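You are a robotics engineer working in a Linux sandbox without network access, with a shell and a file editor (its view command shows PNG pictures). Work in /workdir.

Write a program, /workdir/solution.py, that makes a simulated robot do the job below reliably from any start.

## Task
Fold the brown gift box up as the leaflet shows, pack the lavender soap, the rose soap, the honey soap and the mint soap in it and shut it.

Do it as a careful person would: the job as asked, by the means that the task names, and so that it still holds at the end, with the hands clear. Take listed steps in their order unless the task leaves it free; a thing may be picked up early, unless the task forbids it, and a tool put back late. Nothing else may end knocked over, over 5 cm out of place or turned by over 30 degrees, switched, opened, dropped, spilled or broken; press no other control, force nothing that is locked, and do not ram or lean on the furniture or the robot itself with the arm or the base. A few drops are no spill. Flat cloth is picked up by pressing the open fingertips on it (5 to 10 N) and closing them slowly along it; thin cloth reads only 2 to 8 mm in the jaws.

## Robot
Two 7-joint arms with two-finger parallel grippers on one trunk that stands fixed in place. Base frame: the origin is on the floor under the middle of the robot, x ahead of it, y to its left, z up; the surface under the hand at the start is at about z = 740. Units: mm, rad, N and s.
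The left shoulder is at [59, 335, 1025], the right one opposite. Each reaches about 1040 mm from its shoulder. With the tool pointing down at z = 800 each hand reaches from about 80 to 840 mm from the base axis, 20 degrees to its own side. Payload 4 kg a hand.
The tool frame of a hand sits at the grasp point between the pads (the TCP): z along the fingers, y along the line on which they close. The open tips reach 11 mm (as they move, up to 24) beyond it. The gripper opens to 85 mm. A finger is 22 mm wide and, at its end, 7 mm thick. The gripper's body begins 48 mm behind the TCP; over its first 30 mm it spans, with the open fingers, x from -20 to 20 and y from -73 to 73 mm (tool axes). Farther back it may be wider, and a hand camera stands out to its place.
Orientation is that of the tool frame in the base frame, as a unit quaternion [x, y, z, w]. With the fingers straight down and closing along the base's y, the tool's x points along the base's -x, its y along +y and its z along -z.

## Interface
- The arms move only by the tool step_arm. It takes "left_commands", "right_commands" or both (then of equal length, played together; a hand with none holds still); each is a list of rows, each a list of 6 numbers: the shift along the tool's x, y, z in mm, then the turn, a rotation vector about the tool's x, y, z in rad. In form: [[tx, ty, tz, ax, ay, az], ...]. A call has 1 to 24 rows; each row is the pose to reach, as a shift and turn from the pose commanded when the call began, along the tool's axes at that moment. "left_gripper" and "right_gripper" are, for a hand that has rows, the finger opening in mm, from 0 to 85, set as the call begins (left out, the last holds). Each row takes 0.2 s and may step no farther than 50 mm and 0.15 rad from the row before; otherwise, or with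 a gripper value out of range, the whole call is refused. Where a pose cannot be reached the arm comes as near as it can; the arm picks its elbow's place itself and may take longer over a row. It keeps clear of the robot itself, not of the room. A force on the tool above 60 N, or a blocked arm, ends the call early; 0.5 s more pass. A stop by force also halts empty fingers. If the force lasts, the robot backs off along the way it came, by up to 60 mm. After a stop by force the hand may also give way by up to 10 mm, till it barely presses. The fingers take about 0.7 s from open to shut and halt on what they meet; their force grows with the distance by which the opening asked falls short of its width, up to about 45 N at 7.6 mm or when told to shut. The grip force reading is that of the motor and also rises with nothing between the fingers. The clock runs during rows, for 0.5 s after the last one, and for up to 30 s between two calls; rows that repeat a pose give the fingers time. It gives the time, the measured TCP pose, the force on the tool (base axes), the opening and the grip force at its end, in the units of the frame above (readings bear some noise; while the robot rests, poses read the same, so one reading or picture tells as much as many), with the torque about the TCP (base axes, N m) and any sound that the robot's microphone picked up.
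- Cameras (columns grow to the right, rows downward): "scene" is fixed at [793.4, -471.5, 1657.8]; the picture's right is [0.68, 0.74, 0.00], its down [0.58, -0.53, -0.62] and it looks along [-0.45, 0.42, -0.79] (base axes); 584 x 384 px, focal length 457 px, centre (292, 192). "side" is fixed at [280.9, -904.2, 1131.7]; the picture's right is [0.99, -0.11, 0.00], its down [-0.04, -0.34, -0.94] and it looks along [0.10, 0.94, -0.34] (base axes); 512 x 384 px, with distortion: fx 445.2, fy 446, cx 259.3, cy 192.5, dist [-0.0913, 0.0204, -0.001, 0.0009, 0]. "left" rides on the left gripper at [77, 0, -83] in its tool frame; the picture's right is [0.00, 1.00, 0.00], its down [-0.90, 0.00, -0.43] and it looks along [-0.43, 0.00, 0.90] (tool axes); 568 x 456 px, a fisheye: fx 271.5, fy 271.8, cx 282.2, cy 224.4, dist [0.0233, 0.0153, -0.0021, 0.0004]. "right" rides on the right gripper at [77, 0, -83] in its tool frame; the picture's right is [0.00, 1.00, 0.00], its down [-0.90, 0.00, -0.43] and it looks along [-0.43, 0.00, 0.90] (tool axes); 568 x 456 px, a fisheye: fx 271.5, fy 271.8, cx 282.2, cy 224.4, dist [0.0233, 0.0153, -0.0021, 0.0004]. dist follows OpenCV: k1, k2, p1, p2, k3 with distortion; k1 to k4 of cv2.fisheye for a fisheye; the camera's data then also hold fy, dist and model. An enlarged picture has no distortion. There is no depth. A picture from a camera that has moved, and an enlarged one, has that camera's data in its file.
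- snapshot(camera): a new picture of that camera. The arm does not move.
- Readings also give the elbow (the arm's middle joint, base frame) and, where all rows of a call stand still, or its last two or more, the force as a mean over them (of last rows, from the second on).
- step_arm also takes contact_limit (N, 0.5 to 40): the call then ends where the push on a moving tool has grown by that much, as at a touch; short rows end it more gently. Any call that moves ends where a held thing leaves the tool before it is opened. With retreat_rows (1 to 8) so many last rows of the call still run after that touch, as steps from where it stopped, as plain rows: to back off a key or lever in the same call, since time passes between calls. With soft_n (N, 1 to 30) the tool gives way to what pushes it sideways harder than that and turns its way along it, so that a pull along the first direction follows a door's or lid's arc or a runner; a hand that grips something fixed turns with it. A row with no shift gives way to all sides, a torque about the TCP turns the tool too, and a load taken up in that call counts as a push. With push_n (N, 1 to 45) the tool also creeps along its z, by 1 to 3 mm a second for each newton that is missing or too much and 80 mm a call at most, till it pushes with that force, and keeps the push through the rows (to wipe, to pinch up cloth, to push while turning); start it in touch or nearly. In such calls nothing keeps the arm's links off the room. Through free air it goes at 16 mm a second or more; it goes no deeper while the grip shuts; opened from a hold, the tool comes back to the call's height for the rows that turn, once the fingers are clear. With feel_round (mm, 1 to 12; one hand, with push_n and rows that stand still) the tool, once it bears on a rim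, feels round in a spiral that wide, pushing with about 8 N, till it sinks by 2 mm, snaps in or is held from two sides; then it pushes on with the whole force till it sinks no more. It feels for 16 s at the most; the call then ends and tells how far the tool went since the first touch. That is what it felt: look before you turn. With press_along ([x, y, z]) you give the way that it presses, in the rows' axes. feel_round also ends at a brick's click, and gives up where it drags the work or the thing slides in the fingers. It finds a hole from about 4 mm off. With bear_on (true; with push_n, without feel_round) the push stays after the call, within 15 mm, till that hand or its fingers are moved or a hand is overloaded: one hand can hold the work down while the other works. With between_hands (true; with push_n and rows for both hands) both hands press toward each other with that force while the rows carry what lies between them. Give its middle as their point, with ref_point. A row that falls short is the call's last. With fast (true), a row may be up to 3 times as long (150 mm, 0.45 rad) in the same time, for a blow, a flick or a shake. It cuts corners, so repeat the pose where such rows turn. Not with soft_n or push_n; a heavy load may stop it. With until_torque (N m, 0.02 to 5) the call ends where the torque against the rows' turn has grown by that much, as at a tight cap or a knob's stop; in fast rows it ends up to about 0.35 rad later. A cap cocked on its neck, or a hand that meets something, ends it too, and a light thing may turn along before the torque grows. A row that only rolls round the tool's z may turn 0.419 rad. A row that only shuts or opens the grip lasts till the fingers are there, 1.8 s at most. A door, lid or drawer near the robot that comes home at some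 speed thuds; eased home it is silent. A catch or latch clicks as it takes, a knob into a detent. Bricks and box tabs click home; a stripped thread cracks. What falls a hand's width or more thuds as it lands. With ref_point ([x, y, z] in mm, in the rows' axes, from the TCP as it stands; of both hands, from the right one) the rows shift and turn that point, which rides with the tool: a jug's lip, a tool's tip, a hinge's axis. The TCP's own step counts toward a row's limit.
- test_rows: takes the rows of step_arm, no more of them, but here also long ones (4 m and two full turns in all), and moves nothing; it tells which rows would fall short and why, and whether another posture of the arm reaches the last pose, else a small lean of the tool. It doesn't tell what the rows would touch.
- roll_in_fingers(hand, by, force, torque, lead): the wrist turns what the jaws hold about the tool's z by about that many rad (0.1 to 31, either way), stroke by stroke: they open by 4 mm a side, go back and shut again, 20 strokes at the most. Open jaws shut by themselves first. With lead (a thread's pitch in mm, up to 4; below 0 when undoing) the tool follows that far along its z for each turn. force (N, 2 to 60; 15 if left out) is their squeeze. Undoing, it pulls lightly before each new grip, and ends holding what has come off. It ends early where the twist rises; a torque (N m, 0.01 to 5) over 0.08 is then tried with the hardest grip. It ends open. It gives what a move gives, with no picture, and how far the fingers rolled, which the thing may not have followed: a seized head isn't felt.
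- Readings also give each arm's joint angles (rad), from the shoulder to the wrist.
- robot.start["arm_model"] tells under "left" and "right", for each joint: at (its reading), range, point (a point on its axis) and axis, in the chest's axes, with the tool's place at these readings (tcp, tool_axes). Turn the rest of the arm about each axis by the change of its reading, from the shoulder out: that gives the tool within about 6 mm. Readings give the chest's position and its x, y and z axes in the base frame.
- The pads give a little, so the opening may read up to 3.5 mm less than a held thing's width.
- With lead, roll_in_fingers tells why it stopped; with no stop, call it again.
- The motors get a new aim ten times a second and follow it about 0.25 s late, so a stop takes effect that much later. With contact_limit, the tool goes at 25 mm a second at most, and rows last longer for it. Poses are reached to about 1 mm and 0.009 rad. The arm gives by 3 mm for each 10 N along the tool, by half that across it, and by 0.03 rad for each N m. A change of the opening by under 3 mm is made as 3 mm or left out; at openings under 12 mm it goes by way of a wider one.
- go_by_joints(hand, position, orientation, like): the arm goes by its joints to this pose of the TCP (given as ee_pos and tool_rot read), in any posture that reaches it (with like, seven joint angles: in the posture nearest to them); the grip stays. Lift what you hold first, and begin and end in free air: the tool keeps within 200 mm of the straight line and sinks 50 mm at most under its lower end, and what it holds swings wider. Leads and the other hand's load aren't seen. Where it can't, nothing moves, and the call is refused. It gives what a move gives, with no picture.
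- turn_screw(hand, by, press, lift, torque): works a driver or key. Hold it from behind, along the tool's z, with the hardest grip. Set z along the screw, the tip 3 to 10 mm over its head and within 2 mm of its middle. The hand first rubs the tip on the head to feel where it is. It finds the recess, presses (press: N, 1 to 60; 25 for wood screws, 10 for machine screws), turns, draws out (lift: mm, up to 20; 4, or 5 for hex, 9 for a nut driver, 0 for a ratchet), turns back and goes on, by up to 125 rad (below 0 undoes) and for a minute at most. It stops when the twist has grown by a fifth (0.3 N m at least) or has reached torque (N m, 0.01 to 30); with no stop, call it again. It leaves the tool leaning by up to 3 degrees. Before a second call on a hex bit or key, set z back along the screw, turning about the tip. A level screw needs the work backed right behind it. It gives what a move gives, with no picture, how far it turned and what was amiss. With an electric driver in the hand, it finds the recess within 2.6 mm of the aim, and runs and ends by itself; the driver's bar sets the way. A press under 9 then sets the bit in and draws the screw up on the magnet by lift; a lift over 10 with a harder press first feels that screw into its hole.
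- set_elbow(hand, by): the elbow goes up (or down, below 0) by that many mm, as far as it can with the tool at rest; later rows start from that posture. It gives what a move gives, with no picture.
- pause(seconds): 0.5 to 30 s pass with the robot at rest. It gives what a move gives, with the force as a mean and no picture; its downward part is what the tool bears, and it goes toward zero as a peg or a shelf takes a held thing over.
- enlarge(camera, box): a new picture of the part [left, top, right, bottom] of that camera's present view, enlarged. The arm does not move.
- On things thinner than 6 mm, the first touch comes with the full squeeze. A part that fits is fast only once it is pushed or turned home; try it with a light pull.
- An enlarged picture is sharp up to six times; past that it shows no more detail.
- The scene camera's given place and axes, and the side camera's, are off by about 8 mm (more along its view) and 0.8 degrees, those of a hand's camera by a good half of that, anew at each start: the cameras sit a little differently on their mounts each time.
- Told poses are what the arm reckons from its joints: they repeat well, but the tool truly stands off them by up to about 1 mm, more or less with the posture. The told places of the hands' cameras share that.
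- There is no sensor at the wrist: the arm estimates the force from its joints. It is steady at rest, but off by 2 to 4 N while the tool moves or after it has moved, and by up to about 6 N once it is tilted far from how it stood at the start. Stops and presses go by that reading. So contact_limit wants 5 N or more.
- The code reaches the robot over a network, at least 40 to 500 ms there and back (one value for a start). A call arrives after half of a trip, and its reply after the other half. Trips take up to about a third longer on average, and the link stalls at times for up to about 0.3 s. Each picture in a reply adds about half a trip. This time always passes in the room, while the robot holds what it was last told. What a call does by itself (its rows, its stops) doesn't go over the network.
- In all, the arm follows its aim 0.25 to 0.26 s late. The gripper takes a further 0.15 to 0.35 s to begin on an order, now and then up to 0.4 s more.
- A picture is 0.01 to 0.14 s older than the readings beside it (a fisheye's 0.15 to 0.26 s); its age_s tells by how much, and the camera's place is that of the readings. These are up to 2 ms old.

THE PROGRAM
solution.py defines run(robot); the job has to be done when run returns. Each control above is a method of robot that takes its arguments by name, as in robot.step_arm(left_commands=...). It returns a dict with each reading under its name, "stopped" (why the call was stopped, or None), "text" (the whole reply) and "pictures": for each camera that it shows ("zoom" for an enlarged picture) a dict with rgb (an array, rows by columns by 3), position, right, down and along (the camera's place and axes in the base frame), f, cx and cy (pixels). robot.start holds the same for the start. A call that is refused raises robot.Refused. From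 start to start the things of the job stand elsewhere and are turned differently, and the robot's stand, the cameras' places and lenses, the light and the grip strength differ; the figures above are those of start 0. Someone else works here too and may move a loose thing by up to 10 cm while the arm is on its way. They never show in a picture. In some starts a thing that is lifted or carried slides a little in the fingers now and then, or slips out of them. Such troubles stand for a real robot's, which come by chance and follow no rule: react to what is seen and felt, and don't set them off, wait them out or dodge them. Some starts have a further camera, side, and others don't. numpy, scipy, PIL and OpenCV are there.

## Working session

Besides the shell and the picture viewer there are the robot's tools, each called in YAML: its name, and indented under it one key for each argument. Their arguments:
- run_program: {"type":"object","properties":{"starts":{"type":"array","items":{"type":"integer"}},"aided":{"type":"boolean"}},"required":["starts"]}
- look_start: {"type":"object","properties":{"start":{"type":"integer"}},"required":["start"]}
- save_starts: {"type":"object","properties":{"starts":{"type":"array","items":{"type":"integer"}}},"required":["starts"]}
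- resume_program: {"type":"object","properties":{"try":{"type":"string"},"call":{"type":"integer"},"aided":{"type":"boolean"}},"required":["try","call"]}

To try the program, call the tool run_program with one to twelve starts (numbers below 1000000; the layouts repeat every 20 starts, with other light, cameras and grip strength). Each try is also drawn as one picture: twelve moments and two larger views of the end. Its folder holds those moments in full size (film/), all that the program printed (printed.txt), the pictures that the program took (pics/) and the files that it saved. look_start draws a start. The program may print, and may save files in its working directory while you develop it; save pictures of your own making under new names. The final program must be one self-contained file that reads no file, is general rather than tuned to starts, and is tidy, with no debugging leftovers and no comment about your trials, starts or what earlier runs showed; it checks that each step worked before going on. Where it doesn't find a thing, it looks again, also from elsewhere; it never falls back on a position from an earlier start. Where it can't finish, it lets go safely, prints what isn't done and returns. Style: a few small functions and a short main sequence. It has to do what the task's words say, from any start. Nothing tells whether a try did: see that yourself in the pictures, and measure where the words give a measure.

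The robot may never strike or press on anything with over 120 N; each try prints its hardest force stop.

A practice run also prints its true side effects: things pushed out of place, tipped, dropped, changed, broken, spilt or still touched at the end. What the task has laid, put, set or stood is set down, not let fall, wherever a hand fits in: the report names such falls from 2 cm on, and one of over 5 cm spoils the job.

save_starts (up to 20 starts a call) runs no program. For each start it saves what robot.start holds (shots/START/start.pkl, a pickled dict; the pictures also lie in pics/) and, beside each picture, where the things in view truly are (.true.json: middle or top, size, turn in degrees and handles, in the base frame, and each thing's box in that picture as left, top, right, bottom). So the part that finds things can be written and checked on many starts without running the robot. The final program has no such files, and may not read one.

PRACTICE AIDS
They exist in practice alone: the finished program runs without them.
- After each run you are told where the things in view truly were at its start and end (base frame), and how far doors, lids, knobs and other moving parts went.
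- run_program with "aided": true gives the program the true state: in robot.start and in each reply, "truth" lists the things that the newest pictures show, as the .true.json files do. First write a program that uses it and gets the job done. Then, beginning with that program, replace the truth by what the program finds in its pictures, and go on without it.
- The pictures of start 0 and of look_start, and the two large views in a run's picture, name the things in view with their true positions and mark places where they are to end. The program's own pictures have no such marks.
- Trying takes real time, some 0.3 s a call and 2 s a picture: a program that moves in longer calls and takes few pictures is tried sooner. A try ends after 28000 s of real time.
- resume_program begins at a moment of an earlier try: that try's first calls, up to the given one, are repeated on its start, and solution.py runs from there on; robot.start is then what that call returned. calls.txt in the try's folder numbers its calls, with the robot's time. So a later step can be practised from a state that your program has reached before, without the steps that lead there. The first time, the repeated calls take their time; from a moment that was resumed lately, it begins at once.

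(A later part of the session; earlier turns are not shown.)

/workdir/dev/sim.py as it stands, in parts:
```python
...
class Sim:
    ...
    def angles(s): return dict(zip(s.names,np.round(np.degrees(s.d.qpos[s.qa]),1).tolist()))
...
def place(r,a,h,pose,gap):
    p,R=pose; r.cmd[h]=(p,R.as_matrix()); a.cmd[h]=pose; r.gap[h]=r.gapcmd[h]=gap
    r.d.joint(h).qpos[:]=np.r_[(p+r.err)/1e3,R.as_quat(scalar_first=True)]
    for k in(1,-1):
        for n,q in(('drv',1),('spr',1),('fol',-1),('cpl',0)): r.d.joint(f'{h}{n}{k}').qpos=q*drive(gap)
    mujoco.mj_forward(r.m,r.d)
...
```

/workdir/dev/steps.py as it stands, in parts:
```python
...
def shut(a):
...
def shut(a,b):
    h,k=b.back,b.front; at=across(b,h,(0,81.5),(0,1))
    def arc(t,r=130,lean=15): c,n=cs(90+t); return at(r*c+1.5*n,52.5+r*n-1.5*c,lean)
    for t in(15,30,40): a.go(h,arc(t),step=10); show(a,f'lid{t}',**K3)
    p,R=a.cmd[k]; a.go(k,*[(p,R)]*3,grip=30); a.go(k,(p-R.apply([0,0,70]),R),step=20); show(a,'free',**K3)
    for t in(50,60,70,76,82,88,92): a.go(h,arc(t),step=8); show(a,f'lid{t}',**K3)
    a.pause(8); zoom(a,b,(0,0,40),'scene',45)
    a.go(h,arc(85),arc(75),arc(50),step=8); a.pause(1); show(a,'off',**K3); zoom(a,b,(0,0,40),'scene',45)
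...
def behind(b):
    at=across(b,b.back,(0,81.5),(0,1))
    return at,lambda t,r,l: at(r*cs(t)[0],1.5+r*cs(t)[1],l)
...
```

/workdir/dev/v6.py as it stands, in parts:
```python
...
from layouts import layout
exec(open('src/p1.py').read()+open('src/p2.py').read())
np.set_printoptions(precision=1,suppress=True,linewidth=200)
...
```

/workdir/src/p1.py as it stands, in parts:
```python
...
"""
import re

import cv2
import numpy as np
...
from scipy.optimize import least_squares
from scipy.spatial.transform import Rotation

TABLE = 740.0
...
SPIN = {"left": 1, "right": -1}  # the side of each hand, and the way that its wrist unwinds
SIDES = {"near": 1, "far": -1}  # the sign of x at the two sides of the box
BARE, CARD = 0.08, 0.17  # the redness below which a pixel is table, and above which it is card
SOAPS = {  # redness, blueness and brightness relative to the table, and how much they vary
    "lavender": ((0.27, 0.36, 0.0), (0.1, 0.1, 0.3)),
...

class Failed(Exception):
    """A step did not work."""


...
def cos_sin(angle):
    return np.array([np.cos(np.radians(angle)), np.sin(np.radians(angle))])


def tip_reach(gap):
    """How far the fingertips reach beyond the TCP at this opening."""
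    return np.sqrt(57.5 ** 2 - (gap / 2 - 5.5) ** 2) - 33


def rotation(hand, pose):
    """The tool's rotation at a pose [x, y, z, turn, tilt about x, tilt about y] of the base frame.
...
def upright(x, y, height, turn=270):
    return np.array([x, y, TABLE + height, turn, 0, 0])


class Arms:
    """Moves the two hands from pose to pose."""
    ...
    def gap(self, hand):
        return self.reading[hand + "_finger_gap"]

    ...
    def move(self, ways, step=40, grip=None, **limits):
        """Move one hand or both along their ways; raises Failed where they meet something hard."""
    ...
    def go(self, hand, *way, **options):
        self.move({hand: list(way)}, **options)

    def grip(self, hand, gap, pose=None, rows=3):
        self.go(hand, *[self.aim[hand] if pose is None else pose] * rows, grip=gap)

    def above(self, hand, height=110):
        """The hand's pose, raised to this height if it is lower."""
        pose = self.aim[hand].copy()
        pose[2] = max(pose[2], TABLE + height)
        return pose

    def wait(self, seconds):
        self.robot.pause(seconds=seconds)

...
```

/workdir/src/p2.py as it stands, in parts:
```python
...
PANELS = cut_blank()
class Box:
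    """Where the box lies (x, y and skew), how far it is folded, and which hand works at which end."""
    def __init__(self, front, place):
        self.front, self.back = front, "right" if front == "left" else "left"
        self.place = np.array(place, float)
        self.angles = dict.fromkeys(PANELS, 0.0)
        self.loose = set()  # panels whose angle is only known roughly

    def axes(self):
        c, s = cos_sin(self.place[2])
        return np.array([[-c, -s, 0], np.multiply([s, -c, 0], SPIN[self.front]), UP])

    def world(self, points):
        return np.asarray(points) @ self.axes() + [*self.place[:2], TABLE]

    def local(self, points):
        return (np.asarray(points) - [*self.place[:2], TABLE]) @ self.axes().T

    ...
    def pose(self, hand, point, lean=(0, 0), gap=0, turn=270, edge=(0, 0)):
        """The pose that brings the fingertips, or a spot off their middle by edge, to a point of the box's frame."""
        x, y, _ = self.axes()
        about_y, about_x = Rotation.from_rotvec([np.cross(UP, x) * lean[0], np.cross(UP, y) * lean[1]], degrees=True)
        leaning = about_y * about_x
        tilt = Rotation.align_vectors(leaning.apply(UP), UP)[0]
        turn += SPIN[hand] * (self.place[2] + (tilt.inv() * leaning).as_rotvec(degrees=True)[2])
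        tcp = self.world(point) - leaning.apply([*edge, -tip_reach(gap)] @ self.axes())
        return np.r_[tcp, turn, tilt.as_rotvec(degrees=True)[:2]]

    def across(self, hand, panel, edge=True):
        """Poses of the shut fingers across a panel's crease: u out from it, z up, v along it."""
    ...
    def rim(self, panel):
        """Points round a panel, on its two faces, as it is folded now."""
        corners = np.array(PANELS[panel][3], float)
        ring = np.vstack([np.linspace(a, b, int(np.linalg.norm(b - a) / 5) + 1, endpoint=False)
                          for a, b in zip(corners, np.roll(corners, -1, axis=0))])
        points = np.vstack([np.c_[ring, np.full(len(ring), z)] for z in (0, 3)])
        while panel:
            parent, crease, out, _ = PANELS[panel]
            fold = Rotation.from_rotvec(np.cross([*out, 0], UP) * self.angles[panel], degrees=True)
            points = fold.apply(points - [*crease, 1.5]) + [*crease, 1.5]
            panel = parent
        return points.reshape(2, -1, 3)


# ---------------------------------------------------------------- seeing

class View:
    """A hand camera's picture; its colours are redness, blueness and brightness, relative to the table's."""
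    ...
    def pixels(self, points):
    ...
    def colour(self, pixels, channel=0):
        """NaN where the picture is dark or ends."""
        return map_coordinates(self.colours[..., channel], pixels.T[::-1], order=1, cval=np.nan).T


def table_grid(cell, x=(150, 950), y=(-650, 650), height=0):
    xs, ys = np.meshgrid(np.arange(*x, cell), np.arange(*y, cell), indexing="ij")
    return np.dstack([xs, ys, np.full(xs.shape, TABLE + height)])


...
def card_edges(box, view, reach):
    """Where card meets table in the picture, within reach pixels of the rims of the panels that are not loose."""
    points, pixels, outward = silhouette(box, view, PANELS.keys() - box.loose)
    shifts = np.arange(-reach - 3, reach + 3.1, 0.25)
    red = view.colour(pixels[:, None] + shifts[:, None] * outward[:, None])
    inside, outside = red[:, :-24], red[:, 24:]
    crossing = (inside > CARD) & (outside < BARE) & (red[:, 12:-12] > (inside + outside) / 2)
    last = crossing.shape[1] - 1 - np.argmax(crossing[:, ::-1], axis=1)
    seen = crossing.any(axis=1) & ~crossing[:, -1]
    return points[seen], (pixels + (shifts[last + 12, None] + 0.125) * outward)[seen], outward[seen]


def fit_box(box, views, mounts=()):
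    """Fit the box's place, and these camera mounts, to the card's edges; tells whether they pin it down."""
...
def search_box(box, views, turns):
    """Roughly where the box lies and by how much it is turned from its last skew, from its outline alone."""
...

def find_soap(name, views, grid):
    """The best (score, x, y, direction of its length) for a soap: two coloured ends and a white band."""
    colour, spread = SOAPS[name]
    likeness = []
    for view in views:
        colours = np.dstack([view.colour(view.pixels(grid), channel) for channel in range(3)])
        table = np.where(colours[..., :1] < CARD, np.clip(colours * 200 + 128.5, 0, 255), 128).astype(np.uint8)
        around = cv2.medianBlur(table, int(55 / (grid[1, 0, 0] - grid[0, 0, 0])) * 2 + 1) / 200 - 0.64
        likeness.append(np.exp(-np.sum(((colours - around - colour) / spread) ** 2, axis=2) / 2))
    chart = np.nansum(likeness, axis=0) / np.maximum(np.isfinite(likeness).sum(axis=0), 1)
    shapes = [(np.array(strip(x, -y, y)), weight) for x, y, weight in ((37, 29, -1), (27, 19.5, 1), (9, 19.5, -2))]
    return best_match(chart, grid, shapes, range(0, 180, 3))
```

```bash
cd /workdir && cat runs/025_start0/printed.txt | cut -c1-150 | tail -16; cat runs/026_start0/printed.txt | cut -c1-130 | head -12; head -8 runs/029_start0/printed.txt | cut -c1-200; grep -v '^\[' runs/031_start0/printed.txt | cut -c1-140 | awk 'NR<=16 || NR>=30'
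```

```text
165s down Rs=72 Ls=69? Rfe=71 Lfe=72 fw=9 top=5 in=4 | 460.0 103.0 176.0 tilt 2 F [ 1. -1.  2.] [ 0.  2. 17.] 
169s up Rs=70 Ls=69? Rfe=82 Lfe=81 fw=70 top=7 in=6 | 460.0 103.0 176.0  F [ 1. -1.  2.] [-1. -0. 15.] 
170s square Rs=90 Ls=69 Rfe=88 Lfe=81 fw=71 top=6 in=6 | 460.0 103.0 176.0  F [ 0. -1.  2.] [ 1.  2. 19.] 
173s (-12, 86, 0) Rs=90 Ls=69 Rfe=90 Lfe=98 fw=91 top=23 in=13 | 460.0 103.0 176.0  F [-3. -5.  2.] [ 1.  1. 19.] 
175s (-36, 54, 0) Rs=90 Ls=86 Rfe=90 Lfe=114 fw=91 top=75 in=13 | 460.0 103.0 176.0  F [-1. -4.  6.] [ 1.  1. 18.] 
176s (-46, 36, 0) Rs=90 Ls=92 Rfe=91 Lfe=111 fw=91 top=87 in=12 | 460.0 103.0 176.0  F [  2. -10.  30.] [ 0.  1. 16.] 
   NOTE ['stops so far: 1, the hardest at 61 N', 'stopped in row 4 (left hand): the force on the tool passed its limit at 61 N (the readings are from 
178s (-37, 19, 0) Rs=90 Ls=91 Rfe=90 Lfe=101 fw=90 top=88 in=14 | 461.0 103.0 176.0  F [-1. -3.  5.] [-0. -0. -2.] 
   NOTE ['stops so far: 1, the hardest at 61 N'] None
180s (-27, 16, -3) Rs=90 Ls=90 Rfe=90 Lfe=90 fw=90 top=97 in=61 | 461.0 105.0 176.0  F [-0.  3.  6.] [-1. -4. -2.] 
   NOTE ['stops so far: 1, the hardest at 61 N'] None
181s (-18, 16, -5) Rs=90 Ls=90 Rfe=90 Lfe=90 fw=89 top=96 in=64 | 461.0 109.0 177.0  F [2. 9. 7.] [-4. -9. -2.] 
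   NOTE ['stops so far: 1, the hardest at 61 N'] None
182s (-10, 16, -5) Rs=90 Ls=90 Rfe=90 Lfe=90 fw=89 top=96 in=64 | 461.0 113.0 178.0  F [ 4. 15.  7.] [ -5. -17.  -6.] 
   NOTE ['stops so far: 1, the hardest at 61 N'] None
185s back Rs=90 Ls=79 Rfe=87 Lfe=78 fw=50 top=54 in=33 | 461.0 104.0 176.0  F [-0. -1.  3.] [-0. -1.  2.] 
177s (-38, 48, 0) [ 0.5 36.4 51.7] Rs=90 Ls=91 Rfe=90 Lfe=112 fw=91 top=86 in=10 | 460.0 103.0 176.0  F [ 0. -5.  9.] [ 1.  1. 17.
178s (-38, 54, 0) [ 1.5 37.8 54.6] Rs=90 Ls=88 Rfe=90 Lfe=95 fw=89 top=82 in=9 | 460.0 103.0 176.0  F [ 1. -1.  4.] [ 0.  0. 17.] 
179s (-38, 48, 0) [ 1.5 37.5 50.5] Rs=90 Ls=89 Rfe=90 Lfe=94 fw=88 top=90 in=10 | 460.0 103.0 176.0  F [ 3. -1.  6.] [ 1.  1. 16.]
180s (-38, 54, 0) [ 0.7 37.2 55.3] Rs=90 Ls=88 Rfe=89 Lfe=89 fw=86 top=84 in=8 | 460.0 103.0 176.0  F [-1.  0.  3.] [ 0.  1. 16.] 
181s (-38, 48, 0) [ 0.7 37.5 50.3] Rs=90 Ls=89 Rfe=89 Lfe=89 fw=87 top=92 in=8 | 460.0 103.0 176.0  F [-1.  0.  5.] [ 0.  1. 15.] 
182s (-38, 54, 0) [ 0.8 37.1 55.2] Rs=90 Ls=88 Rfe=89 Lfe=89 fw=86 top=86 in=8 | 460.0 103.0 176.0  F [0. 1. 3.] [ 1.  1. 16.] 
183s (-42, 42, 0) [ 0.4 40.9 44.3] Rs=90 Ls=90 Rfe=91 Lfe=92 fw=89 top=97 in=14 | 460.0 103.0 176.0  F [-1. -1.  7.] [-0. -1. 16.]
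184s (-46, 34, 0) [ 0.2 45.5 36.8] Rs=90 Ls=90 Rfe=90 Lfe=91 fw=89 top=97 in=22 | 460.0 103.0 176.0  F [-1. -0.  6.] [ 0.  1. 16.]
186s (-37, 16, 0) [ 0.8 37.9 18. ] Rs=90 Ls=90 Rfe=90 Lfe=90 fw=89 top=97 in=52 | 460.0 103.0 176.0  F [-1.  2.  5.] [-0. -0. 15.]
186s (-30, 12, -3) [ 1.  31.5 13.8] Rs=90 Ls=90 Rfe=90 Lfe=90 fw=89 top=97 in=62 | 460.0 104.0 176.0  F [0. 4. 5.] [ 0. -0. 15.] 
188s (-24, 16, -5) [ 2.2 27.4 15.3] Rs=90 Ls=90 Rfe=90 Lfe=90 fw=89 top=96 in=63 | 459.0 107.0 177.0  F [1. 5. 2.] [-0. -7. 13.] 
189s (-18, 20, -5) [ 2.3 22.9 19.6] Rs=90 Ls=90 Rfe=90 Lfe=90 fw=89 top=96 in=63 | 459.0 110.0 178.0  F [1. 9. 3.] [-1. -6. 11.] 
   NOTE ['heard: click, click'] None
206s seat53 fw=90 top=81 in=98 | 460.0 103.0 176.0  F [ 2. -1.  8.] [-2. -1. 12.] 
207s seat50 fw=90 top=81 in=98 | 460.0 103.0 176.0  F [ 2. -3. 12.] [-2. -2. 12.] 
208s seat47 fw=90 top=83 in=96 | 460.0 103.0 176.0  F [ 4. -3. 17.] [-2. -2. 12.] 
209s seat44 fw=90 top=87 in=92 | 460.0 103.0 176.0  F [ 6. -2. 24.] [-2. -1. 11.] 
213s free fw=89 top=88 in=92 | 460.0 103.0 176.0  F [-0. -2.  2.] [-2. -2. -2.] 
225s bite Rw=0 Lw=0 flap=-0 | 463.0 104.0 176.0  F [  7. -10.  29.] [-1. 18.  5.] 
227s lift Rw=0 Lw=0 flap=46 | 463.0 105.0 176.0  F [  7. -11.  29.] [ 2. 15. 10.] 
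227s bite Rbe=74 Lbe=73 bw=-0 lid=0 Rw=0 Lw=0 flap=-0 | 461.0 103.0 176.0  F [ 7. -8. 29.] [-2. 18.  6.] 
229s lift Rbe=74 Lbe=73 bw=-0 lid=0 Rw=0 Lw=0 flap=43 | 463.0 104.0 176.0  F [ 7. -9. 29.] [ 2. 14.  8.] 
231s rel Rbe=74 Lbe=73 bw=-0 lid=0 Rw=0 Lw=0 flap=18 | 463.0 104.0 176.0  F [ 7. -9. 29.] [-1. -2. -1.] 
235s over Rbe=74 Lbe=73 bw=-0 lid=0 Rw=0 Lw=0 flap=99 | 463.0 104.0 176.0  F [ 6. -7. 28.] [-0.  2. -1.] 
238s done Rbe=74 Lbe=73 bw=-0 lid=0 Rw=0 Lw=0 flap=48 | 463.0 104.0 176.0  F [ 6. -7. 28.] [-2. -1. -1.] 
249s bite Rbe=74 Lbe=73 bw=-0 lid=0 Rw=-0 Lw=0 flap=48 | 468.0 103.0 176.0  F [ 1. -1. 24.] [12.  1.  4.] 
251s lift Rbe=74 Lbe=73 bw=-0 lid=0 Rw=40 Lw=0 flap=48 | 469.0 102.0 177.0  F [-1.  1. 23.] [ 9. -1.  1.] 
253s rel Rbe=74 Lbe=73 bw=-0 lid=0 Rw=16 Lw=0 flap=48 | 469.0 102.0 177.0  F [-1.  1. 23.] [-1. -3. -2.] 
259s over Rbe=74 Lbe=73 bw=-0 lid=0 Rw=159 Lw=0 flap=48 | 468.0 102.0 177.0  F [-1.  1. 23.] [0. 1. 4.] 
272s done Rbe=74 Lbe=73 bw=-0 lid=0 Rw=95 Lw=0 flap=48 | 468.0 102.0 177.0  F [-1.  1. 23.] [-1.  0. -1.] 
285s bite Rbe=74 Lbe=73 bw=-0 lid=0 Rw=95 Lw=2 flap=48 | 466.0 101.0 176.0  F [ 8. -5. 28.] [-17.  -1.  -1.] 
288s lift Rbe=74 Lbe=73 bw=-0 lid=0 Rw=95 Lw=49 flap=48 | 466.0 101.0 176.0  F [ 8. -5. 29.] [-12.   1.   3.] 
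290s rel Rbe=74 Lbe=73 bw=-0 lid=0 Rw=95 Lw=21 flap=48 | 466.0 101.0 176.0  F [ 7. -5. 28.] [-1. -2.  2.] 
296s over Rbe=74 Lbe=73 bw=-0 lid=0 Rw=95 Lw=164 flap=48 | 466.0 101.0 176.0  F [ 8. -5. 28.] [-5. -4.  2.] 
308s done Rbe=74 Lbe=73 bw=-0 lid=0 Rw=95 Lw=98 flap=48 | 466.0 101.0 176.0  F [ 7. -4. 28.] [-2. -1. -2.] 
323s swept Rbe=136 Lbe=73 bw=0 lid=0? Rw=95 Lw=98? flap=48? | 467.0 102.0 176.0  F [ 7. -2. 26.] [-2. -2. -1.] 
40.0 17.4
400s lavender Rbe=100 Lbe=100 bw=16 lid=14? Rw=95? Lw=98? flap=48 | 468.0 103.0 177.0  F [-0. -2.  2.] [ 1. -1. -3.] 
40.0 17.2
421s honey Rbe=100 Lbe=100 bw=16 lid=14? Rw=95? Lw=98 flap=48? | 468.0 103.0 177.0  F [-0. -1.  2.] [-1. -2. -2.] 
40.0 16.9
441s rose Rbe=100 Lbe=100 bw=16 lid=14? Rw=95? Lw=98? flap=48 | 468.0 103.0 177.0  F [-1. -1.  2.] [ 0. -2. -2.] 
40.0 17.2
463s mint Rbe=100 Lbe=100 bw=16 lid=14? Rw=95? Lw=98 flap=48? | 468.0 103.0 177.0  F [ 1. -0.  1.] [-2. -2.  0.] 
478s grab Rbe=100 Lbe=100 bw=16 lid=14? Rw=95 Lw=98? flap=48? | 469.0 102.0 177.0  F [ 3. -2. 10.] [-0. -2. -2.] 
486s wall45 Rbe=100 Lbe=100? bw=16? lid=19 Rw=95 Lw=98 flap=48 | 469.0 102.0 177.0  F [ 2. -2.  9.] [-1. -2. -3.] 
488s wall60 Rbe=100 Lbe=100? bw=16? lid=25 Rw=95 Lw=98 flap=48 | 469.0 102.0 177.0  F [ 2. -2.  9.] [-1. -2. -2.] 
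490s wall75 Rbe=100 Lbe=100? bw=16? lid=30 Rw=95 Lw=98 flap=48 | 469.0 102.0 177.0  F [ 2. -1.  9.] [-2. -0. -2.] 
492s wall89 Rbe=100 Lbe=100? bw=16? lid=33 Rw=95 Lw=98 flap=48 | 469.0 102.0 177.0  F [ 2. -1.  9.] [-0.  1. -2.] 
493s lid15 Rbe=100 Lbe=100? bw=16? lid=33 Rw=95 Lw=98 flap=48 | 469.0 102.0 177.0  F [ 2. -1. 10.] [-1. -2. -1.] 
495s lid33 Rbe=100 Lbe=100? bw=16? lid=32 Rw=95 Lw=98 flap=48 | 469.0 102.0 177.0  F [ 2. -2.  9.] [-1.  0. -1.] 
502s free Rbe=100 Lbe=100 bw=91 lid=32 Rw=95 Lw=98 flap=48 | 469.0 102.0 177.0  F [ 1. -1.  1.] [-1.  0. -0.] 
504s lid50 Rbe=100 Lbe=100 bw=91 lid=49 Rw=95 Lw=98 flap=48 | 469.0 103.0 177.0  F [ 0. -1.  1.] [-2. -1.  0.] 
505s lid62 Rbe=100 Lbe=100 bw=91 lid=60 Rw=95 Lw=98 flap=48 | 469.0 103.0 177.0  F [ 1. -1.  1.] [-0. -1. -1.] 
508s take Rbe=98 Lbe=100? bw=89 lid=69 Rw=95 Lw=98 flap=48 | 469.0 96.0 177.0  F [-1. -0.  2.] [-0. -1. -2.] 
512s stop Rbe=98 Lbe=97 bw=91 lid=66 Rw=95 Lw=98? flap=48 | 469.0 107.0 177.0  F [-1. -0.  1.] [-0.  1. -0.] 
514s (-100, 98, -4) Rbe=98 Lbe=97 bw=91 lid=66 Rw=95 Lw=98? flap=50 | 470.0 108.0 177.0  F [-1. -1.  3.] [-0.  0.  0.] 
515s (-88, 92, 0) Rbe=98 Lbe=97 bw=90 lid=69 Rw=95 Lw=98 flap=58 | 470.0 108.0 177.0  F [-1. -2.  4.] [-0.  1.  0.] 
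516s (-78, 87, 0) Rbe=98 Lbe=97 bw=89 lid=71 Rw=95 Lw=98 flap=75 | 470.0 108.0 177.0  F [-1. -4.  5.] [-0.  2. -0.] 
517s (-70, 84, 0) Rbe=98 Lbe=97 bw=86 lid=73 Rw=95 Lw=98 flap=91 | 470.0 108.0 177.0  F [-2. -5.  5.] [0. 4. 2.] 
518s (-66, 83, 0) Rbe=97 Lbe=96 bw=86 lid=73 Rw=95 Lw=98 flap=102 | 470.0 108.0 177.0  F [-1. -6.  6.] [0. 4. 1.] 
519s (-68, 70, -6) Rbe=96 Lbe=95 bw=87 lid=78 Rw=95 Lw=98 flap=106 | 470.0 108.0 177.0  F [-1. -4.  6.] [-0.  2.  0.] 
520s (-71, 60, -10) Rbe=96 Lbe=95 bw=88 lid=81 Rw=95 Lw=98? flap=103 | 470.0 108.0 177.0  F [-1. -2.  3.] [-0.  1. -0.] 
522s tucked Rbe=96 Lbe=95 bw=87 lid=81 Rw=95 Lw=98 flap=93 | 470.0 111.0 177.0  F [-1. -1.  2.] [ 0. -1. -1.] 
527s home Rbe=91 Lbe=90 bw=88 lid=94 Rw=95 Lw=98? flap=86 | 470.0 111.0 177.0  F [-2. -3.  2.] [-0. -1. -1.] 
537s off Rbe=91 Lbe=90 bw=88 lid=94 Rw=95 Lw=98 flap=86 | 470.0 111.0 177.0  F [-1. -2.  1.] [-0. -1. -1.] 
541s clear Rbe=91 Lbe=90? bw=88 lid=94 Rw=95 Lw=98 flap=86 | 470.0 111.0 177.0  F [-1. -2.  1.] [ 2. -2. -1.] 
552s end Rbe=91 Lbe=90? bw=88 lid=94 Rw=95 Lw=98 flap=86 | 470.0 111.0 177.0  F [-1. -2.  1.] [ 2. -2. -1.] 
```

```bash
cd /workdir && python - <<'EOF'
s=open('src/p2.py').read()
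s=s.replace("return np.r_[tcp, turn, tilt.as_rotvec(degrees=True)[:2]]","return np.r_[tcp, min(turn, LAST_TURN), tilt.as_rotvec(degrees=True)[:2]]")
s=s.replace('''

def find_soap(''','''

def find_soap(''')
s+='''class Table:
    """What lies round the box: the table's near edge, things that the hands must avoid, and the soaps."""

    def __init__(self, views, box):
        self.grid = table_grid(4)
        found = {name: find_soap(name, views, table_grid(2.5, height=19)) for name in SOAPS}
        self.soaps = {name: np.array(match[1:]) for name, match in found.items() if match[0] > SOAP_SEEN}
        free = (np.array([view.colour(view.pixels(self.grid)) for view in views]) < BARE).any(axis=0)
        free = cv2.morphologyEx(free.astype(np.uint8), cv2.MORPH_OPEN, np.ones((5, 5), np.uint8)) > 0
        self.edge = np.median(self.grid[np.argmax(free, axis=0), 0, 0])
        flat = box.local(self.grid)[..., :2]
        for _, _, _, corners in PANELS.values():
            free |= np.all((flat > np.min(corners, axis=0) - 9) & (flat < np.max(corners, axis=0) + 9), axis=2)
        for soap in self.soaps.values():
            free |= np.linalg.norm(self.grid[..., :2] - soap[:2], axis=2) < 44
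        free = cv2.morphologyEx(free.astype(np.uint8), cv2.MORPH_CLOSE, np.ones((7, 7), np.uint8)) > 0
        self.distance = 4 * distance_transform_edt(free | (self.grid[..., 0] < self.edge + 60))

    def room(self, points):
        """How far these points are from anything that is not box or soap."""
        cells = (np.asarray(points)[..., :2] - self.grid[0, 0, :2]) / 4
        return map_coordinates(self.distance, cells.T, order=1, mode="nearest").T


'''
open('src/p2.py','w').write(s)
s=open('src/p1.py').read()
s=s.replace('''SIDES = {''','''LAST_TURN = 283  # the wrist's stop lies just beyond this
SIDES = {''')
s=s.replace('''SOAPS = {''','''SOAP_SEEN = 0.14  # the least score of a true match
SOAPS = {''')
open('src/p1.py','w').write(s)
EOF
cat > src/p3.py <<'EOF'
def survey(arms, tries=3):
    """Look over the table with both hands: find the blank, and calibrate the cameras on it."""
    views = []
    for shift in (0, -60, 60)[:tries]:
        for y, height, turn in ((180, 280, 60), (190, 280, 165), (300, 300, 270)):
            arms.move({hand: [upright(470 + shift, side * y, height, turn)] for hand, side in SPIN.items()})
            views += [arms.view(hand) for hand in SPIN]
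        x, y, turn = search_box(Box("left", (500, 0, 0)), views[-6:], range(-90, 270, 3))
        box = Box("left", (x, y, turn)) if turn < 90 else Box("right", (x, y, turn - 180))
        if fit_box(box, views[-6:], list(arms.mount.values())):
            table = Table(views, box)
            if len(table.soaps) == len(SOAPS):
                return box, table
    raise Failed("the blank or a soap is not in sight")


def locate(arms, box, hand, y, height=170):
    """Look at the box from above this y of its own, and update its place."""
    last = box.place.copy()
    for x, higher in ((0, 0), (30, 60), (-30, 110)):
        arms.go(hand, arms.above(hand, 130), box.pose(hand, (x, y, height + higher)))
        view = arms.view(hand)
        if fit_box(box, [view]):
            return view
        box.place = last.copy()
        box.place = search_box(box, [view], range(-45, 46, 3)) + last * [0, 0, 1]
        if fit_box(box, [view]):
            return view
        box.place = last.copy()
    raise Failed("the box is not to be made out")


# ---------------------------------------------------------------- folding

def lift_hands(arms):
    arms.move({hand: [arms.above(hand, 130)] for hand in SPIN}, 25)


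def stand_by(arms, box, hand, y):
    arms.go(hand, arms.above(hand, 150), box.pose(hand, (0, y, 150)))


def hold(arms, box, hand, point, lean, look_from):
    """Pin the card to the table with one hand's shut fingers, and look where it lies now with the other."""
    other = other_hand(hand)

    def at(z):
        return box.pose(hand, (*point, z), (0, lean * box.end(hand)))

    stand_by(arms, box, other, look_from)
    arms.go(hand, arms.above(hand), at(110), grip=0)
    arms.go(hand, at(30), at(12), step=20)
    arms.go(hand, at(-8), step=5)
    spot = box.world([*point, 0])
    locate(arms, box, other, look_from)
    if np.linalg.norm(box.world([*point, 0]) - spot) > 20:
        raise Failed("the box has moved")


def let_go(arms, hand):
    pose = arms.aim[hand]
    arms.go(hand, pose + [0, 0, 24, 0, 0, 0], step=6)
    arms.go(hand, arms.above(hand, 130), step=25)


def pry(arms, hand, at, width, bite):
    """Lift a flat panel off the table by the friction of the fingers on its edge, far enough to stay up a little."""
    arms.go(hand, at(width + 9, 110), at(width + 9, 12), grip=0)
    arms.go(hand, at(width + 9, -1), at(width - bite, -1), step=5)
    arms.go(hand, *[at(*(width * cos_sin(angle) - (bite, 1))) for angle in (10, 21, 31, 42)], step=4)
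    arms.go(hand, at(*(width * cos_sin(42) + (3, -1))), at(width + 16, width / 2), step=8)


def crease(arms, hand, at, width, peak, bulge, seconds):
    """Get behind a lifted panel and fold it over to the peak angle, from which it springs back part way."""
    def arc(angle):
        c, s = cos_sin(angle)
        off = bulge * np.clip((135 - angle) / 50, 0, 1)  # the fingers' backs are thicker than their tips
        if angle < 75:
            return at(width * c + off - 2, width * s - 10)
        return at((width - 10) * c + (1.5 + off) * s, 2 + (width - 10) * s - 1.5 * c)

    arms.go(hand, at(width + 16, 20), at(width + 12, 5), step=15)
    arms.go(hand, *map(arc, [20, 30, 45, 60, *range(80, peak - 5, 15), peak]), step=8)
    if seconds:
        arms.wait(seconds)
    arms.go(hand, *map(arc, range(peak - 15, 80, -15)), at(36, width - 7), at(40, 110), step=12)


def fold_side(arms, box, side):
    hand = "left" if box.place[2] < -8 else "right" if box.place[2] > 8 else box.back  # within its wrist's range
    holder, end = other_hand(hand), box.end(hand)
    hold(arms, box, holder, (0, -12 * end), 26, 130 * end)
    at = box.across(hand, side + " side")
    arms.go(hand, at(60, 120, v=60 * end))
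    pry(arms, hand, at, 51.5, 16)
    crease(arms, hand, partial(at, lean=5, v=45 * end, sway=15 * end), 51.5, 137, 6, 8)
    box.bend({side + " side": 79})
    let_go(arms, holder)
    locate(arms, box, hand, 130 * end)


def grab_side(arms, box, hand, y, lean, height=27):
    """Take the near side wall between the fingers; gives the hand's pose for the box as it lies."""
    def at(z, gap=0):
        return box.pose(hand, (76.5, y + (z - height) * np.tan(np.radians(lean)), z), (0, lean), gap)

    arms.go(hand, arms.above(hand), at(110, 34), grip=34)
    arms.go(hand, at(height + 5, 34), step=20)
    arms.grip(hand, 0, at(height + 3))
    arms.go(hand, at(height))
    if not 0.5 < arms.gap(hand) < 9:
        raise Failed("the side wall is not between the fingers")
    return at


def release_side(arms, hand):
    arms.grip(hand, 30)
    arms.go(hand, arms.aim[hand] + np.r_[rotation(hand, arms.aim[hand]).apply([0, 0, -110]), 0, 0, 0], step=25)


def work_place(box, table):
    """Where both hands reach the whole blank, clear of the table's edge and of what stands behind."""
    nearest = max(table.edge + 146, 410)
    for x in np.linspace(max(nearest, 440), nearest, 7):
        goal = Box(box.front, (x, SPIN[box.front] * np.interp(x, (410, 520), (70, 40)), 0))
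        if table.room(goal.footprint()).min() > 55:
            break
    return goal


def slide_way(box, goal):
    """First straighten the blank and draw it in, then shift it along the table."""
    stops = [box.place, [goal.place[0], box.place[1], goal.place[2]], goal.place]
    return [Box(box.front, place) for a, b in zip(stops, stops[1:]) for place in np.linspace(a, b, 5)]


def slide(arms, box, table):
    goal = work_place(box, table)
    clear_way(arms, table, slide_way(box, goal))
    hand = "left" if box.place[2] < -8 else "right" if box.place[2] > 8 else box.back
    end = box.end(hand)
    stand_by(arms, box, other_hand(hand), -230 * end)
    locate(arms, box, hand, 130 * end)
    arms.go(hand, box.pose(hand, (84, 0, 110), (8, 0), 45), grip=45)
    arms.go(hand, box.pose(hand, (81, 0, 26), (8, 0), 45), step=20)
    arms.grip(hand, 0, box.pose(hand, (80.5, 0, 24), (8, 0)))
    way = slide_way(box, goal)
    arms.move({hand: [step.pose(hand, (80.5, 0, 24), (8, 0)) for step in way],
               other_hand(hand): [step.pose(other_hand(hand), (0, -230 * end, 150)) for step in way]}, 12)
    box.place = goal.place.copy()
    release_side(arms, hand)
    locate(arms, box, hand, 130 * end)
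    if np.any(np.abs(box.place - goal.place) > (10, 20, 4)):
        raise Failed("the blank did not follow")


def fold_ear(arms, box, side, end):
    """Sweep an ear inwards with one finger; a back ear is also pinched, as nothing else will hold it in."""
    hand, x = box.back if end == "back" else box.front, SIDES[side]
    y = box.end(hand)
    hold(arms, box, other_hand(hand), (0, -12 if y > 0 else 25), 26 if y > 0 else 20, 130 if y > 0 else -95)

    def at(u, v, z, gap=70):
        return box.pose(hand, (x * u, y * v, z), (0, 5 * y), gap, edge=(-x * gap / 2, 0))

    arms.go(hand, at(118, 112, 120, 0), at(118, 112, 18, 0), grip=0, step=30)
    arms.go(hand, at(95, 112, 18, 0), step=20)
    arms.grip(hand, 70, at(60, 112, 20), 4)
    arms.go(hand, at(47, 102, 20), at(44, 88, 20), at(48, 62, 20), step=10)
    if end == "back":
        arms.grip(hand, 9, at(70, 62, 18, 9), 6)
        arms.wait(5)
        arms.grip(hand, 40, at(60, 62, 20, 40))
        arms.go(hand, at(60, 62, 120, 40), step=30)
    else:
        arms.go(hand, at(52, 58, 20), at(48, 62, 20), at(44, 88, 20), at(47, 102, 20), at(58, 118, 20), step=10)
        arms.go(hand, at(60, 120, 120))
    box.bend({f"{side} {end} ear": 100 if end == "back" else 72, side + " side": 73})
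    let_go(arms, other_hand(hand))
    locate(arms, box, hand, 130 if y > 0 else -95)


def fold_front(arms, box):
    """Raise the front wall, roll its top and the inner wall over the ears, and click the tabs home."""
    hand, holder = box.front, box.back
    stand_by(arms, box, hand, -170)
    locate(arms, box, holder, 130)
    at = partial(box.across(hand, "front wall", edge=False), lean=0)

    def wall(x, z, lean, y=35, sway=28, gap=0):
        return box.pose(holder, (x, y, z), (lean, sway), gap)

    arms.go(hand, at(130, 110, lean=35), at(127, 9, lean=35), grip=0)
    arms.go(holder, wall(95, 110, 14, gap=45), grip=45)
    arms.go(holder, wall(88, 45, 14, gap=45), wall(82, 26, 14, gap=45), step=20)
    arms.grip(holder, 0, wall(81.5, 22, 14))
    arms.go(holder, wall(81.5, 46.5, 14, sway=32.8), step=6)  # tips the blank, so that a finger gets under its end
    arms.go(hand, at(99, 8, lean=35), step=10)
    arms.go(holder, wall(81.5, 22, 14), wall(83, 14, 20), step=6)
    arms.go(hand, *[at(*radius * cos_sin(angle), lean=lean)
                    for angle, radius, lean in ((15, 99, 35), (30, 98, 35), (50, 96, 28), (68, 94, 15))], step=10)
    arms.go(holder, wall(76.5, 14, 0), step=6)
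    arms.go(hand, at(10, 92), at(-12, 86), at(-30, 75), at(-36, 54), step=6)
    for _ in range(4):  # the far ear wedges under the wall's top unless it is let off a few times
        for _ in range(3):
            arms.go(hand, at(-38, 48), step=6)
            arms.go(hand, at(-38, 64), at(-38, 54), step=20)
        arms.go(hand, at(-42, 42), step=6)
        if arms.push(hand) < 14:
            break
    else:
        raise Failed("the front wall's top does not go over the ears")
    arms.go(hand, at(-46, 34), at(-44, 25), at(-37, 16), at(-30, 12, lean=-3), step=6)
    clicks = arms.clicks
    for push, seat in ((24, 44), (30, 42), (34, 40)):
        arms.go(hand, at(-31, 9, lean=-5, v=30), step=8)
        arms.move({hand: [at(push - 31, 9 + push / 10, lean=-5, v=30)],
                   holder: [wall(76.5, 14, 0, y=35 + 0.8 * push)]}, 4)
        arms.move({hand: [at(-30, 12, lean=-5, v=30)], holder: [wall(76.5, 14, 0)]}, 6)
        arms.go(hand, at(-30, 80, v=30), at(-5, 80), at(-5, 60), step=12)
        arms.go(hand, at(-5, seat), step=4)
        arms.go(hand, at(-5, 80), step=12)
        if arms.clicks > clicks:
            break
        arms.go(hand, at(-45, 80), at(-45, 20), step=12)
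    else:
        raise Failed("the tabs do not click home")
    release_side(arms, holder)
    stand_by(arms, box, hand, -170)
    box.bend({"front wall": 90, "wall top": 90, "inner wall": 90, "near side": 90, "far side": 90}, loose=False)
    box.bend({"near front ear": 90, "far front ear": 90})
    locate(arms, box, holder, 130)


def raise_back(arms, box, length):
    """With the front hand on the side wall, get under the end of the lid and push the back wall upright."""
    hand, holder = box.back, box.front
    at = box.across(hand, "back wall")
    arms.go(hand, arms.above(hand, 150), at(270, 150, 20), at(270, 12, 35), grip=0)
    wall = grab_side(arms, box, holder, -30, -32)
    arms.go(holder, box.pose(holder, (76.5, -32.3, 32.5), (0, -37)), step=5)  # tips the box on its front edge
    arms.go(hand, at(length - 12, 13, 35), step=10)
    arms.go(holder, wall(27), step=5)
    arms.go(hand, *[at(*(radius * cos_sin(angle) + (0, 1.5)), lean) for angle, radius, lean in (
        (15, length - 13, 35), (30, length - 15, 44), (42, length - 20, 48), (50, min(length - 20, 200), 48),
        (60, 180, 42), (75, 180, 35), (89, 180, 28))], step=12)
    return at


def fold_back_wall(arms, box):
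    """Crease the back wall, which won't stay up before the lid is shut, and lay the lid down again to work on."""
    stand_by(arms, box, box.front, -170)
    locate(arms, box, box.back, 130)
    at = raise_back(arms, box, 246.5)
    arms.go(box.back, *[at(*radius * cos_sin(angle), lean) for angle, radius, lean in (
        (75, 180, 35), (60, 180, 42), (48, 190, 48), (38, 230, 48), (38, 290, 35), (55, 290, 15))], step=25)
    arms.go(box.back, at(110, 200), at(115, 130), step=25)
    arms.go(box.back, at(100, 50), at(70, 12), at(70, -1), step=10)
    arms.wait(10)
    let_go(arms, box.back)
    release_side(arms, box.front)
    box.bend({"back wall": 10})


def hold_lid(arms, box, x):
    """The lid is held flat, which tips the tray back a little; so only the lid's part tells the box's place."""
    box.angles["back wall"] = 0
    box.loose = {panel for panel in PANELS if box.angles[panel]} | {"bottom"}
    hold(arms, box, box.front, (x, 190), 26, 310)


def fold_flap(arms, box):
    """The flap is creased lightly: pressing on the inner wall is what keeps the lid shut."""
    hold_lid(arms, box, 0)
    at = box.across(box.back, "flap")
    pry(arms, box.back, at, 42.4, 11)
    crease(arms, box.back, partial(at, lean=8), 42.4, 100, 0, 0)
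    box.bend({"flap": 48})
    locate(arms, box, box.back, 310)
    let_go(arms, box.front)


def fold_wing(arms, box, side):
    """The wings are creased to stand just over upright, so that they go in between the side walls."""
    hold_lid(arms, box, -25 * SIDES[side])
    at = box.across(box.back, side + " wing")
    arms.go(box.back, at(60, 120, v=90))
    pry(arms, box.back, at, 43.5, 16)
    crease(arms, box.back, partial(at, lean=5, v=35, sway=5 if side == "near" else 18), 43.5, 163, 6, 8)
    box.bend({side + " wing": 96})
    locate(arms, box, box.back, 310)
    let_go(arms, box.front)


def locate_tray(arms, box):
    box.loose = PANELS.keys() - {"near side", "far side", "front wall", "wall top"}
    stand_by(arms, box, box.back, 230)
    return locate(arms, box, box.front, 20)


def shut_lid(arms, box):
    """Swing the lid over, then tuck its flap in behind the inner wall and press it home."""
    hand, pusher = box.front, box.back
    locate_tray(arms, box)
    at = raise_back(arms, box, 204)

    def behind_lid(angle, radius, lean):
        c, s = cos_sin(90 + angle)
        return at(radius * c + 1.5 * s, 52.5 + radius * s - 1.5 * c, lean)

    def on_flap(y, z, lean=0):
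        return box.pose(hand, (0, y, z), (0, lean), 64, 180, (0, -32))

    def on_lid(z):
        return box.pose(hand, (0, -50, z), turn=180)

    arms.go(pusher, behind_lid(15, 128, 25), behind_lid(33, 128, 25), step=10)
    release_side(arms, hand)
    arms.go(hand, box.pose(hand, (0, -200, 190), turn=180), grip=64)
    arms.go(pusher, behind_lid(50, 115, 25), behind_lid(62, 90, 30), step=8)
    arms.go(hand, on_flap(-125, 160, -15), on_flap(-122, 112, -12))
    arms.go(hand, on_flap(-115, 100, -8), step=8)
    arms.go(pusher, at(30, 110, 30), at(25, 42, 25), step=20)
    arms.go(pusher, at(-4, 42, 25), step=6)
    arms.go(hand, on_flap(-100, 98, -4), on_flap(-88, 92), on_flap(-78, 87), on_flap(-70, 84), on_flap(-66, 83),
            on_flap(-68, 70, -6), on_flap(-71, 60, -10), step=6)
    arms.go(hand, on_flap(-85, 62, -10), on_flap(-90, 130), step=10)
    arms.go(hand, on_lid(130), on_lid(130), on_lid(95), grip=0)
    arms.go(hand, on_lid(50), step=5)
    arms.wait(8)
    arms.go(hand, on_lid(130), step=10)
    arms.go(pusher, at(25, 42, 25), at(30, 130, 25), step=10)
    box.bend({"back wall": 90, "lid": 90, "flap": 90})
    locate_tray(arms, box)


# ---------------------------------------------------------------- the soaps

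def reach(hand, pose):
    """How far the wrist is from the shoulder."""
    wrist = pose[:3] - rotation(hand, pose).apply([0, 0, 310])
    return np.linalg.norm(wrist - [59, 335 * SPIN[hand], 1025])


def soap_pose(hand, x, y, height, turn, lean):
    """Fingertips at this height over a point, leaning about the line on which they close."""
    tilt = rotation(hand, upright(x, y, 0, turn)).apply([0, lean, 0])
    pose = np.r_[x, y, TABLE + height, turn, tilt[:2]]
    return pose - np.r_[rotation(hand, pose).apply([0, 0, tip_reach(40)]), 0, 0, 0]


def choose_grasp(table, name):
    """The (hand, turn, lean, width) that suits the soap's place best; upright and across its width if possible."""
    x, y, direction = table.soaps[name]
    hand = "left" if y > 0 else "right"
    others = np.array([soap[:2] for other, soap in table.soaps.items() if other != name])
    options = []
    for quarter in range(4):
        turn = (SPIN[hand] * direction + 90 * quarter + 40) % 360 - 40
        for lean in (0, -10, 10, -20, 20):
            width, pose = 55 if quarter % 2 else 40, soap_pose(hand, x, y, 9, turn, lean)
            spots = pose[:3] + rotation(hand, pose).apply([[0, 55, -60], [0, -55, -60], [85, 0, -100], [0, 0, -250]])
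            fingers = [x, y] + rotation(hand, pose).apply([[0, width / 2 + 18, 0], [0, -width / 2 - 18, 0]])[:, :2]
            lacks = [*((25, 25, 35, 65) - table.room(spots)), reach(hand, pose) - 715, 280 - reach(hand, pose),
                     45 - np.linalg.norm(fingers[:, None] - others, axis=2).min(), 2 * (abs(turn - 165) - 115)]
            options.append((np.maximum(lacks, 0).sum() + abs(lean) / 2 + (width - 40) / 2 + abs(turn - 200) / 100,
                            hand, turn, lean, width))
    return min(options)[1:]


def travel(arms, hand, pose, **options):
    """Go over to a pose along the table's near part, away from what stands at the back."""
    start = arms.above(hand, pose[2] - TABLE)
    corner = (start + pose) / 2
    corner[:2] = (start[0], pose[1]) if start[0] < pose[0] else (pose[0], start[1])
    corner[2] = start[2]
    arms.go(hand, start, corner, pose, **options)


def pick_soap(arms, table, name):
    """Look at the soap from right above until it lies where it was last seen, then take it."""
    for _ in range(4):
        hand, turn, lean, width = choose_grasp(table, name)
        x, y, _ = last = table.soaps[name]
        travel(arms, hand, soap_pose(hand, x, y, 120, turn, lean), grip=85)
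        arms.go(hand, soap_pose(hand, x, y, 75, turn, lean))
        grid = table_grid(1.25, (x - 150, x + 150), (y - 150, y + 150), 19)
        score, *place = find_soap(name, [arms.view(hand)], grid)
        if score < SOAP_SEEN:
            raise Failed(f"the {name} soap is not where it was")
        x, y, direction = table.soaps[name] = np.array(place)
        if np.linalg.norm(place[:2] - last[:2]) < 15:
            break
    else:
        raise Failed(f"the {name} soap does not lie still")
    turn += (SPIN[hand] * direction - turn + 45) % 90 - 45
    at = partial(soap_pose, hand, x, y, turn=turn, lean=lean)
    arms.go(hand, at(45), at(32), grip=width + 24, step=15)
    arms.go(hand, at(9), step=8, contact_limit=12)
    arms.grip(hand, width - 4, rows=4)
    if abs(arms.gap(hand) - width) > 2:
        raise Failed(f"the {name} soap is not in the fingers")
    arms.go(hand, at(120), step=25)
    return hand, turn, lean, width


def set_down(arms, hand, at, width, name):
    """Lower the held soap to the poses at(height of its underside), and let it go."""
    travel(arms, hand, at(111), step=30)
    arms.go(hand, at(30), step=25)
    if arms.gap(hand) < width - 2:
        raise Failed(f"the {name} soap slipped out of the fingers")
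    arms.go(hand, at(0.5), step=6)
    arms.grip(hand, width + 7)
    arms.go(hand, at(50), step=15)
    arms.go(hand, at(111))


def park_soap(arms, table, name, grasp, boxes):
    """Set the held soap down on the nearest free spot that is in easy reach and out of the blank's way."""
    hand, turn, lean, width = grasp
    spots = table.grid[::3, ::3, :2].reshape(-1, 2)
    others = [soap[:2] for other, soap in table.soaps.items() if other != name]
    far = np.linalg.norm(spots - [59, 335 * SPIN[hand]], axis=1)
    lacks = [110 - distance(spots, np.vstack([box.footprint() for box in boxes])), 105 - distance(spots, others),
             130 - table.room(spots), table.edge + 50 - spots[:, 0], far - 600, 350 - far,
             np.abs(spots[:, 1] - SPIN[hand] * 320) - 200]
    x, y = spots[np.argmin(np.maximum(lacks, 0).sum(axis=0) + distance(spots, [table.soaps[name][:2]]) / 20)]
    set_down(arms, hand, lambda z: soap_pose(hand, x, y, 9 + z, 180, lean), width, name)
    table.soaps[name] = np.array([x, y, 0 if width == 40 else 90])


def distance(points, others):
    """From each point to the nearest of the others."""
    return KDTree(others).query(points)[0]


def clear_way(arms, table, boxes):
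    """Move the soaps that lie too near the blank at any of these places."""
    for name in SOAPS:
        if distance(table.soaps[name][:2], np.vstack([box.footprint() for box in boxes])) < 85:
            spread_hands(arms)
            park_soap(arms, table, name, pick_soap(arms, table, name), boxes)


def spread_hands(arms):
    arms.move({hand: [arms.above(hand, 150), upright(450, 280 * side, 150)] for hand, side in SPIN.items()})


def pack_soap(arms, box, table, name, slot):
    spread_hands(arms)
    hand, _, lean, width = grasp = pick_soap(arms, table, name)
    if lean or width != 40:
        park_soap(arms, table, name, grasp, [box])
        hand, _, lean, width = pick_soap(arms, table, name)
    set_down(arms, hand, lambda z: box.pose(hand, (*slot, 12 + z), gap=40), width, name)
    table.soaps[name] = np.r_[box.world([*slot, 0])[:2], box.place[2] + 90]


EOF
cat > src/p4.py <<'EOF'
def attempt(arms, step, *args, tries=3):
    for left in reversed(range(tries)):
        try:
            return step(arms, *args)
        except Failed as trouble:
            print(f"{step.__name__}: {trouble}")
            lift_hands(arms)
            if not left:
                raise


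def job(arms):
    box, table = survey(arms)
    attempt(arms, clear_way, table, slide_way(box, work_place(box, table)))
    attempt(arms, fold_side, box, "near")
    attempt(arms, slide, box, table)
    attempt(arms, fold_side, box, "far")
    for end in ("back", "front"):
        for side in ("far", "near"):
            attempt(arms, fold_ear, box, side, end)
    attempt(arms, fold_front, box, tries=1)
    attempt(arms, fold_back_wall, box)
    attempt(arms, fold_flap, box)
    for side in SIDES:
        attempt(arms, fold_wing, box, side)
    locate_tray(arms, box)
    for name, slot in zip(SOAPS, SLOTS):
        attempt(arms, pack_soap, box, table, name, slot)
    attempt(arms, shut_lid, box, tries=1)
    spread_hands(arms)


def run(robot):
    arms = Arms(robot)
    try:
        job(arms)
    except (Failed, robot.Refused) as trouble:
        print("not done:", trouble)
EOF
python - <<'EOF'
s=open('/workdir/src/p1.py').read()
s=s.replace("import re\n","import re\nfrom functools import partial\n").replace("from scipy.spatial.transform","from scipy.spatial import KDTree\nfrom scipy.spatial.transform")
s=s.replace('''def tip_reach''','''def other_hand(hand):
    return "right" if hand == "left" else "left"


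def tip_reach''',1)
s=s.replace('''

class Failed''','''SLOTS = ((28.5, -30), (28.5, 33), (-28.5, -30), (-28.5, 33))  # where they go in the box


class Failed''',1)
open('/workdir/src/p1.py','w').write(s)
s=open('/workdir/src/p2.py').read()
s=s.replace('front, "right" if front == "left" else "left"','front, other_hand(front)')
s=s.replace('''    def axes(self):''','''    def bend(self, angles, loose=True):
        self.angles |= angles
        self.loose = self.loose | angles.keys() if loose else self.loose - angles.keys()

    def axes(self):''')
s=s.replace('''        return points.reshape(2, -1, 3)
''','''        return points.reshape(2, -1, 3)

    def footprint(self):
        """Points round all panels, on the table."""
        return self.world(np.vstack([self.rim(panel)[0] for panel in PANELS]))[:, :2]
''')
s=s.replace('''PANELS.keys() - box.loose''','''box.sure()''')
s=s.replace('''    def axes(self):''','''    def sure(self, panel="bottom"):
        """The panels whose place is known exactly."""
        below = [self.sure(child) for child in PANELS if PANELS[child][0] == panel]
        return set() if panel in self.loose else {panel}.union(*below)

    def axes(self):''')
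open('/workdir/src/p2.py','w').write(s)
s=open('/workdir/src/p3.py').read()
s=s.replace('''{panel for panel in PANELS if box.angles[panel]} | {"bottom"}''','''{panel for panel in PANELS if box.angles[panel]}''')
s=s.replace('''PANELS.keys() - {"near side",''','''PANELS.keys() - {"bottom", "near side",''')
open('/workdir/src/p3.py','w').write(s)
EOF
```

```text
(no output)
```

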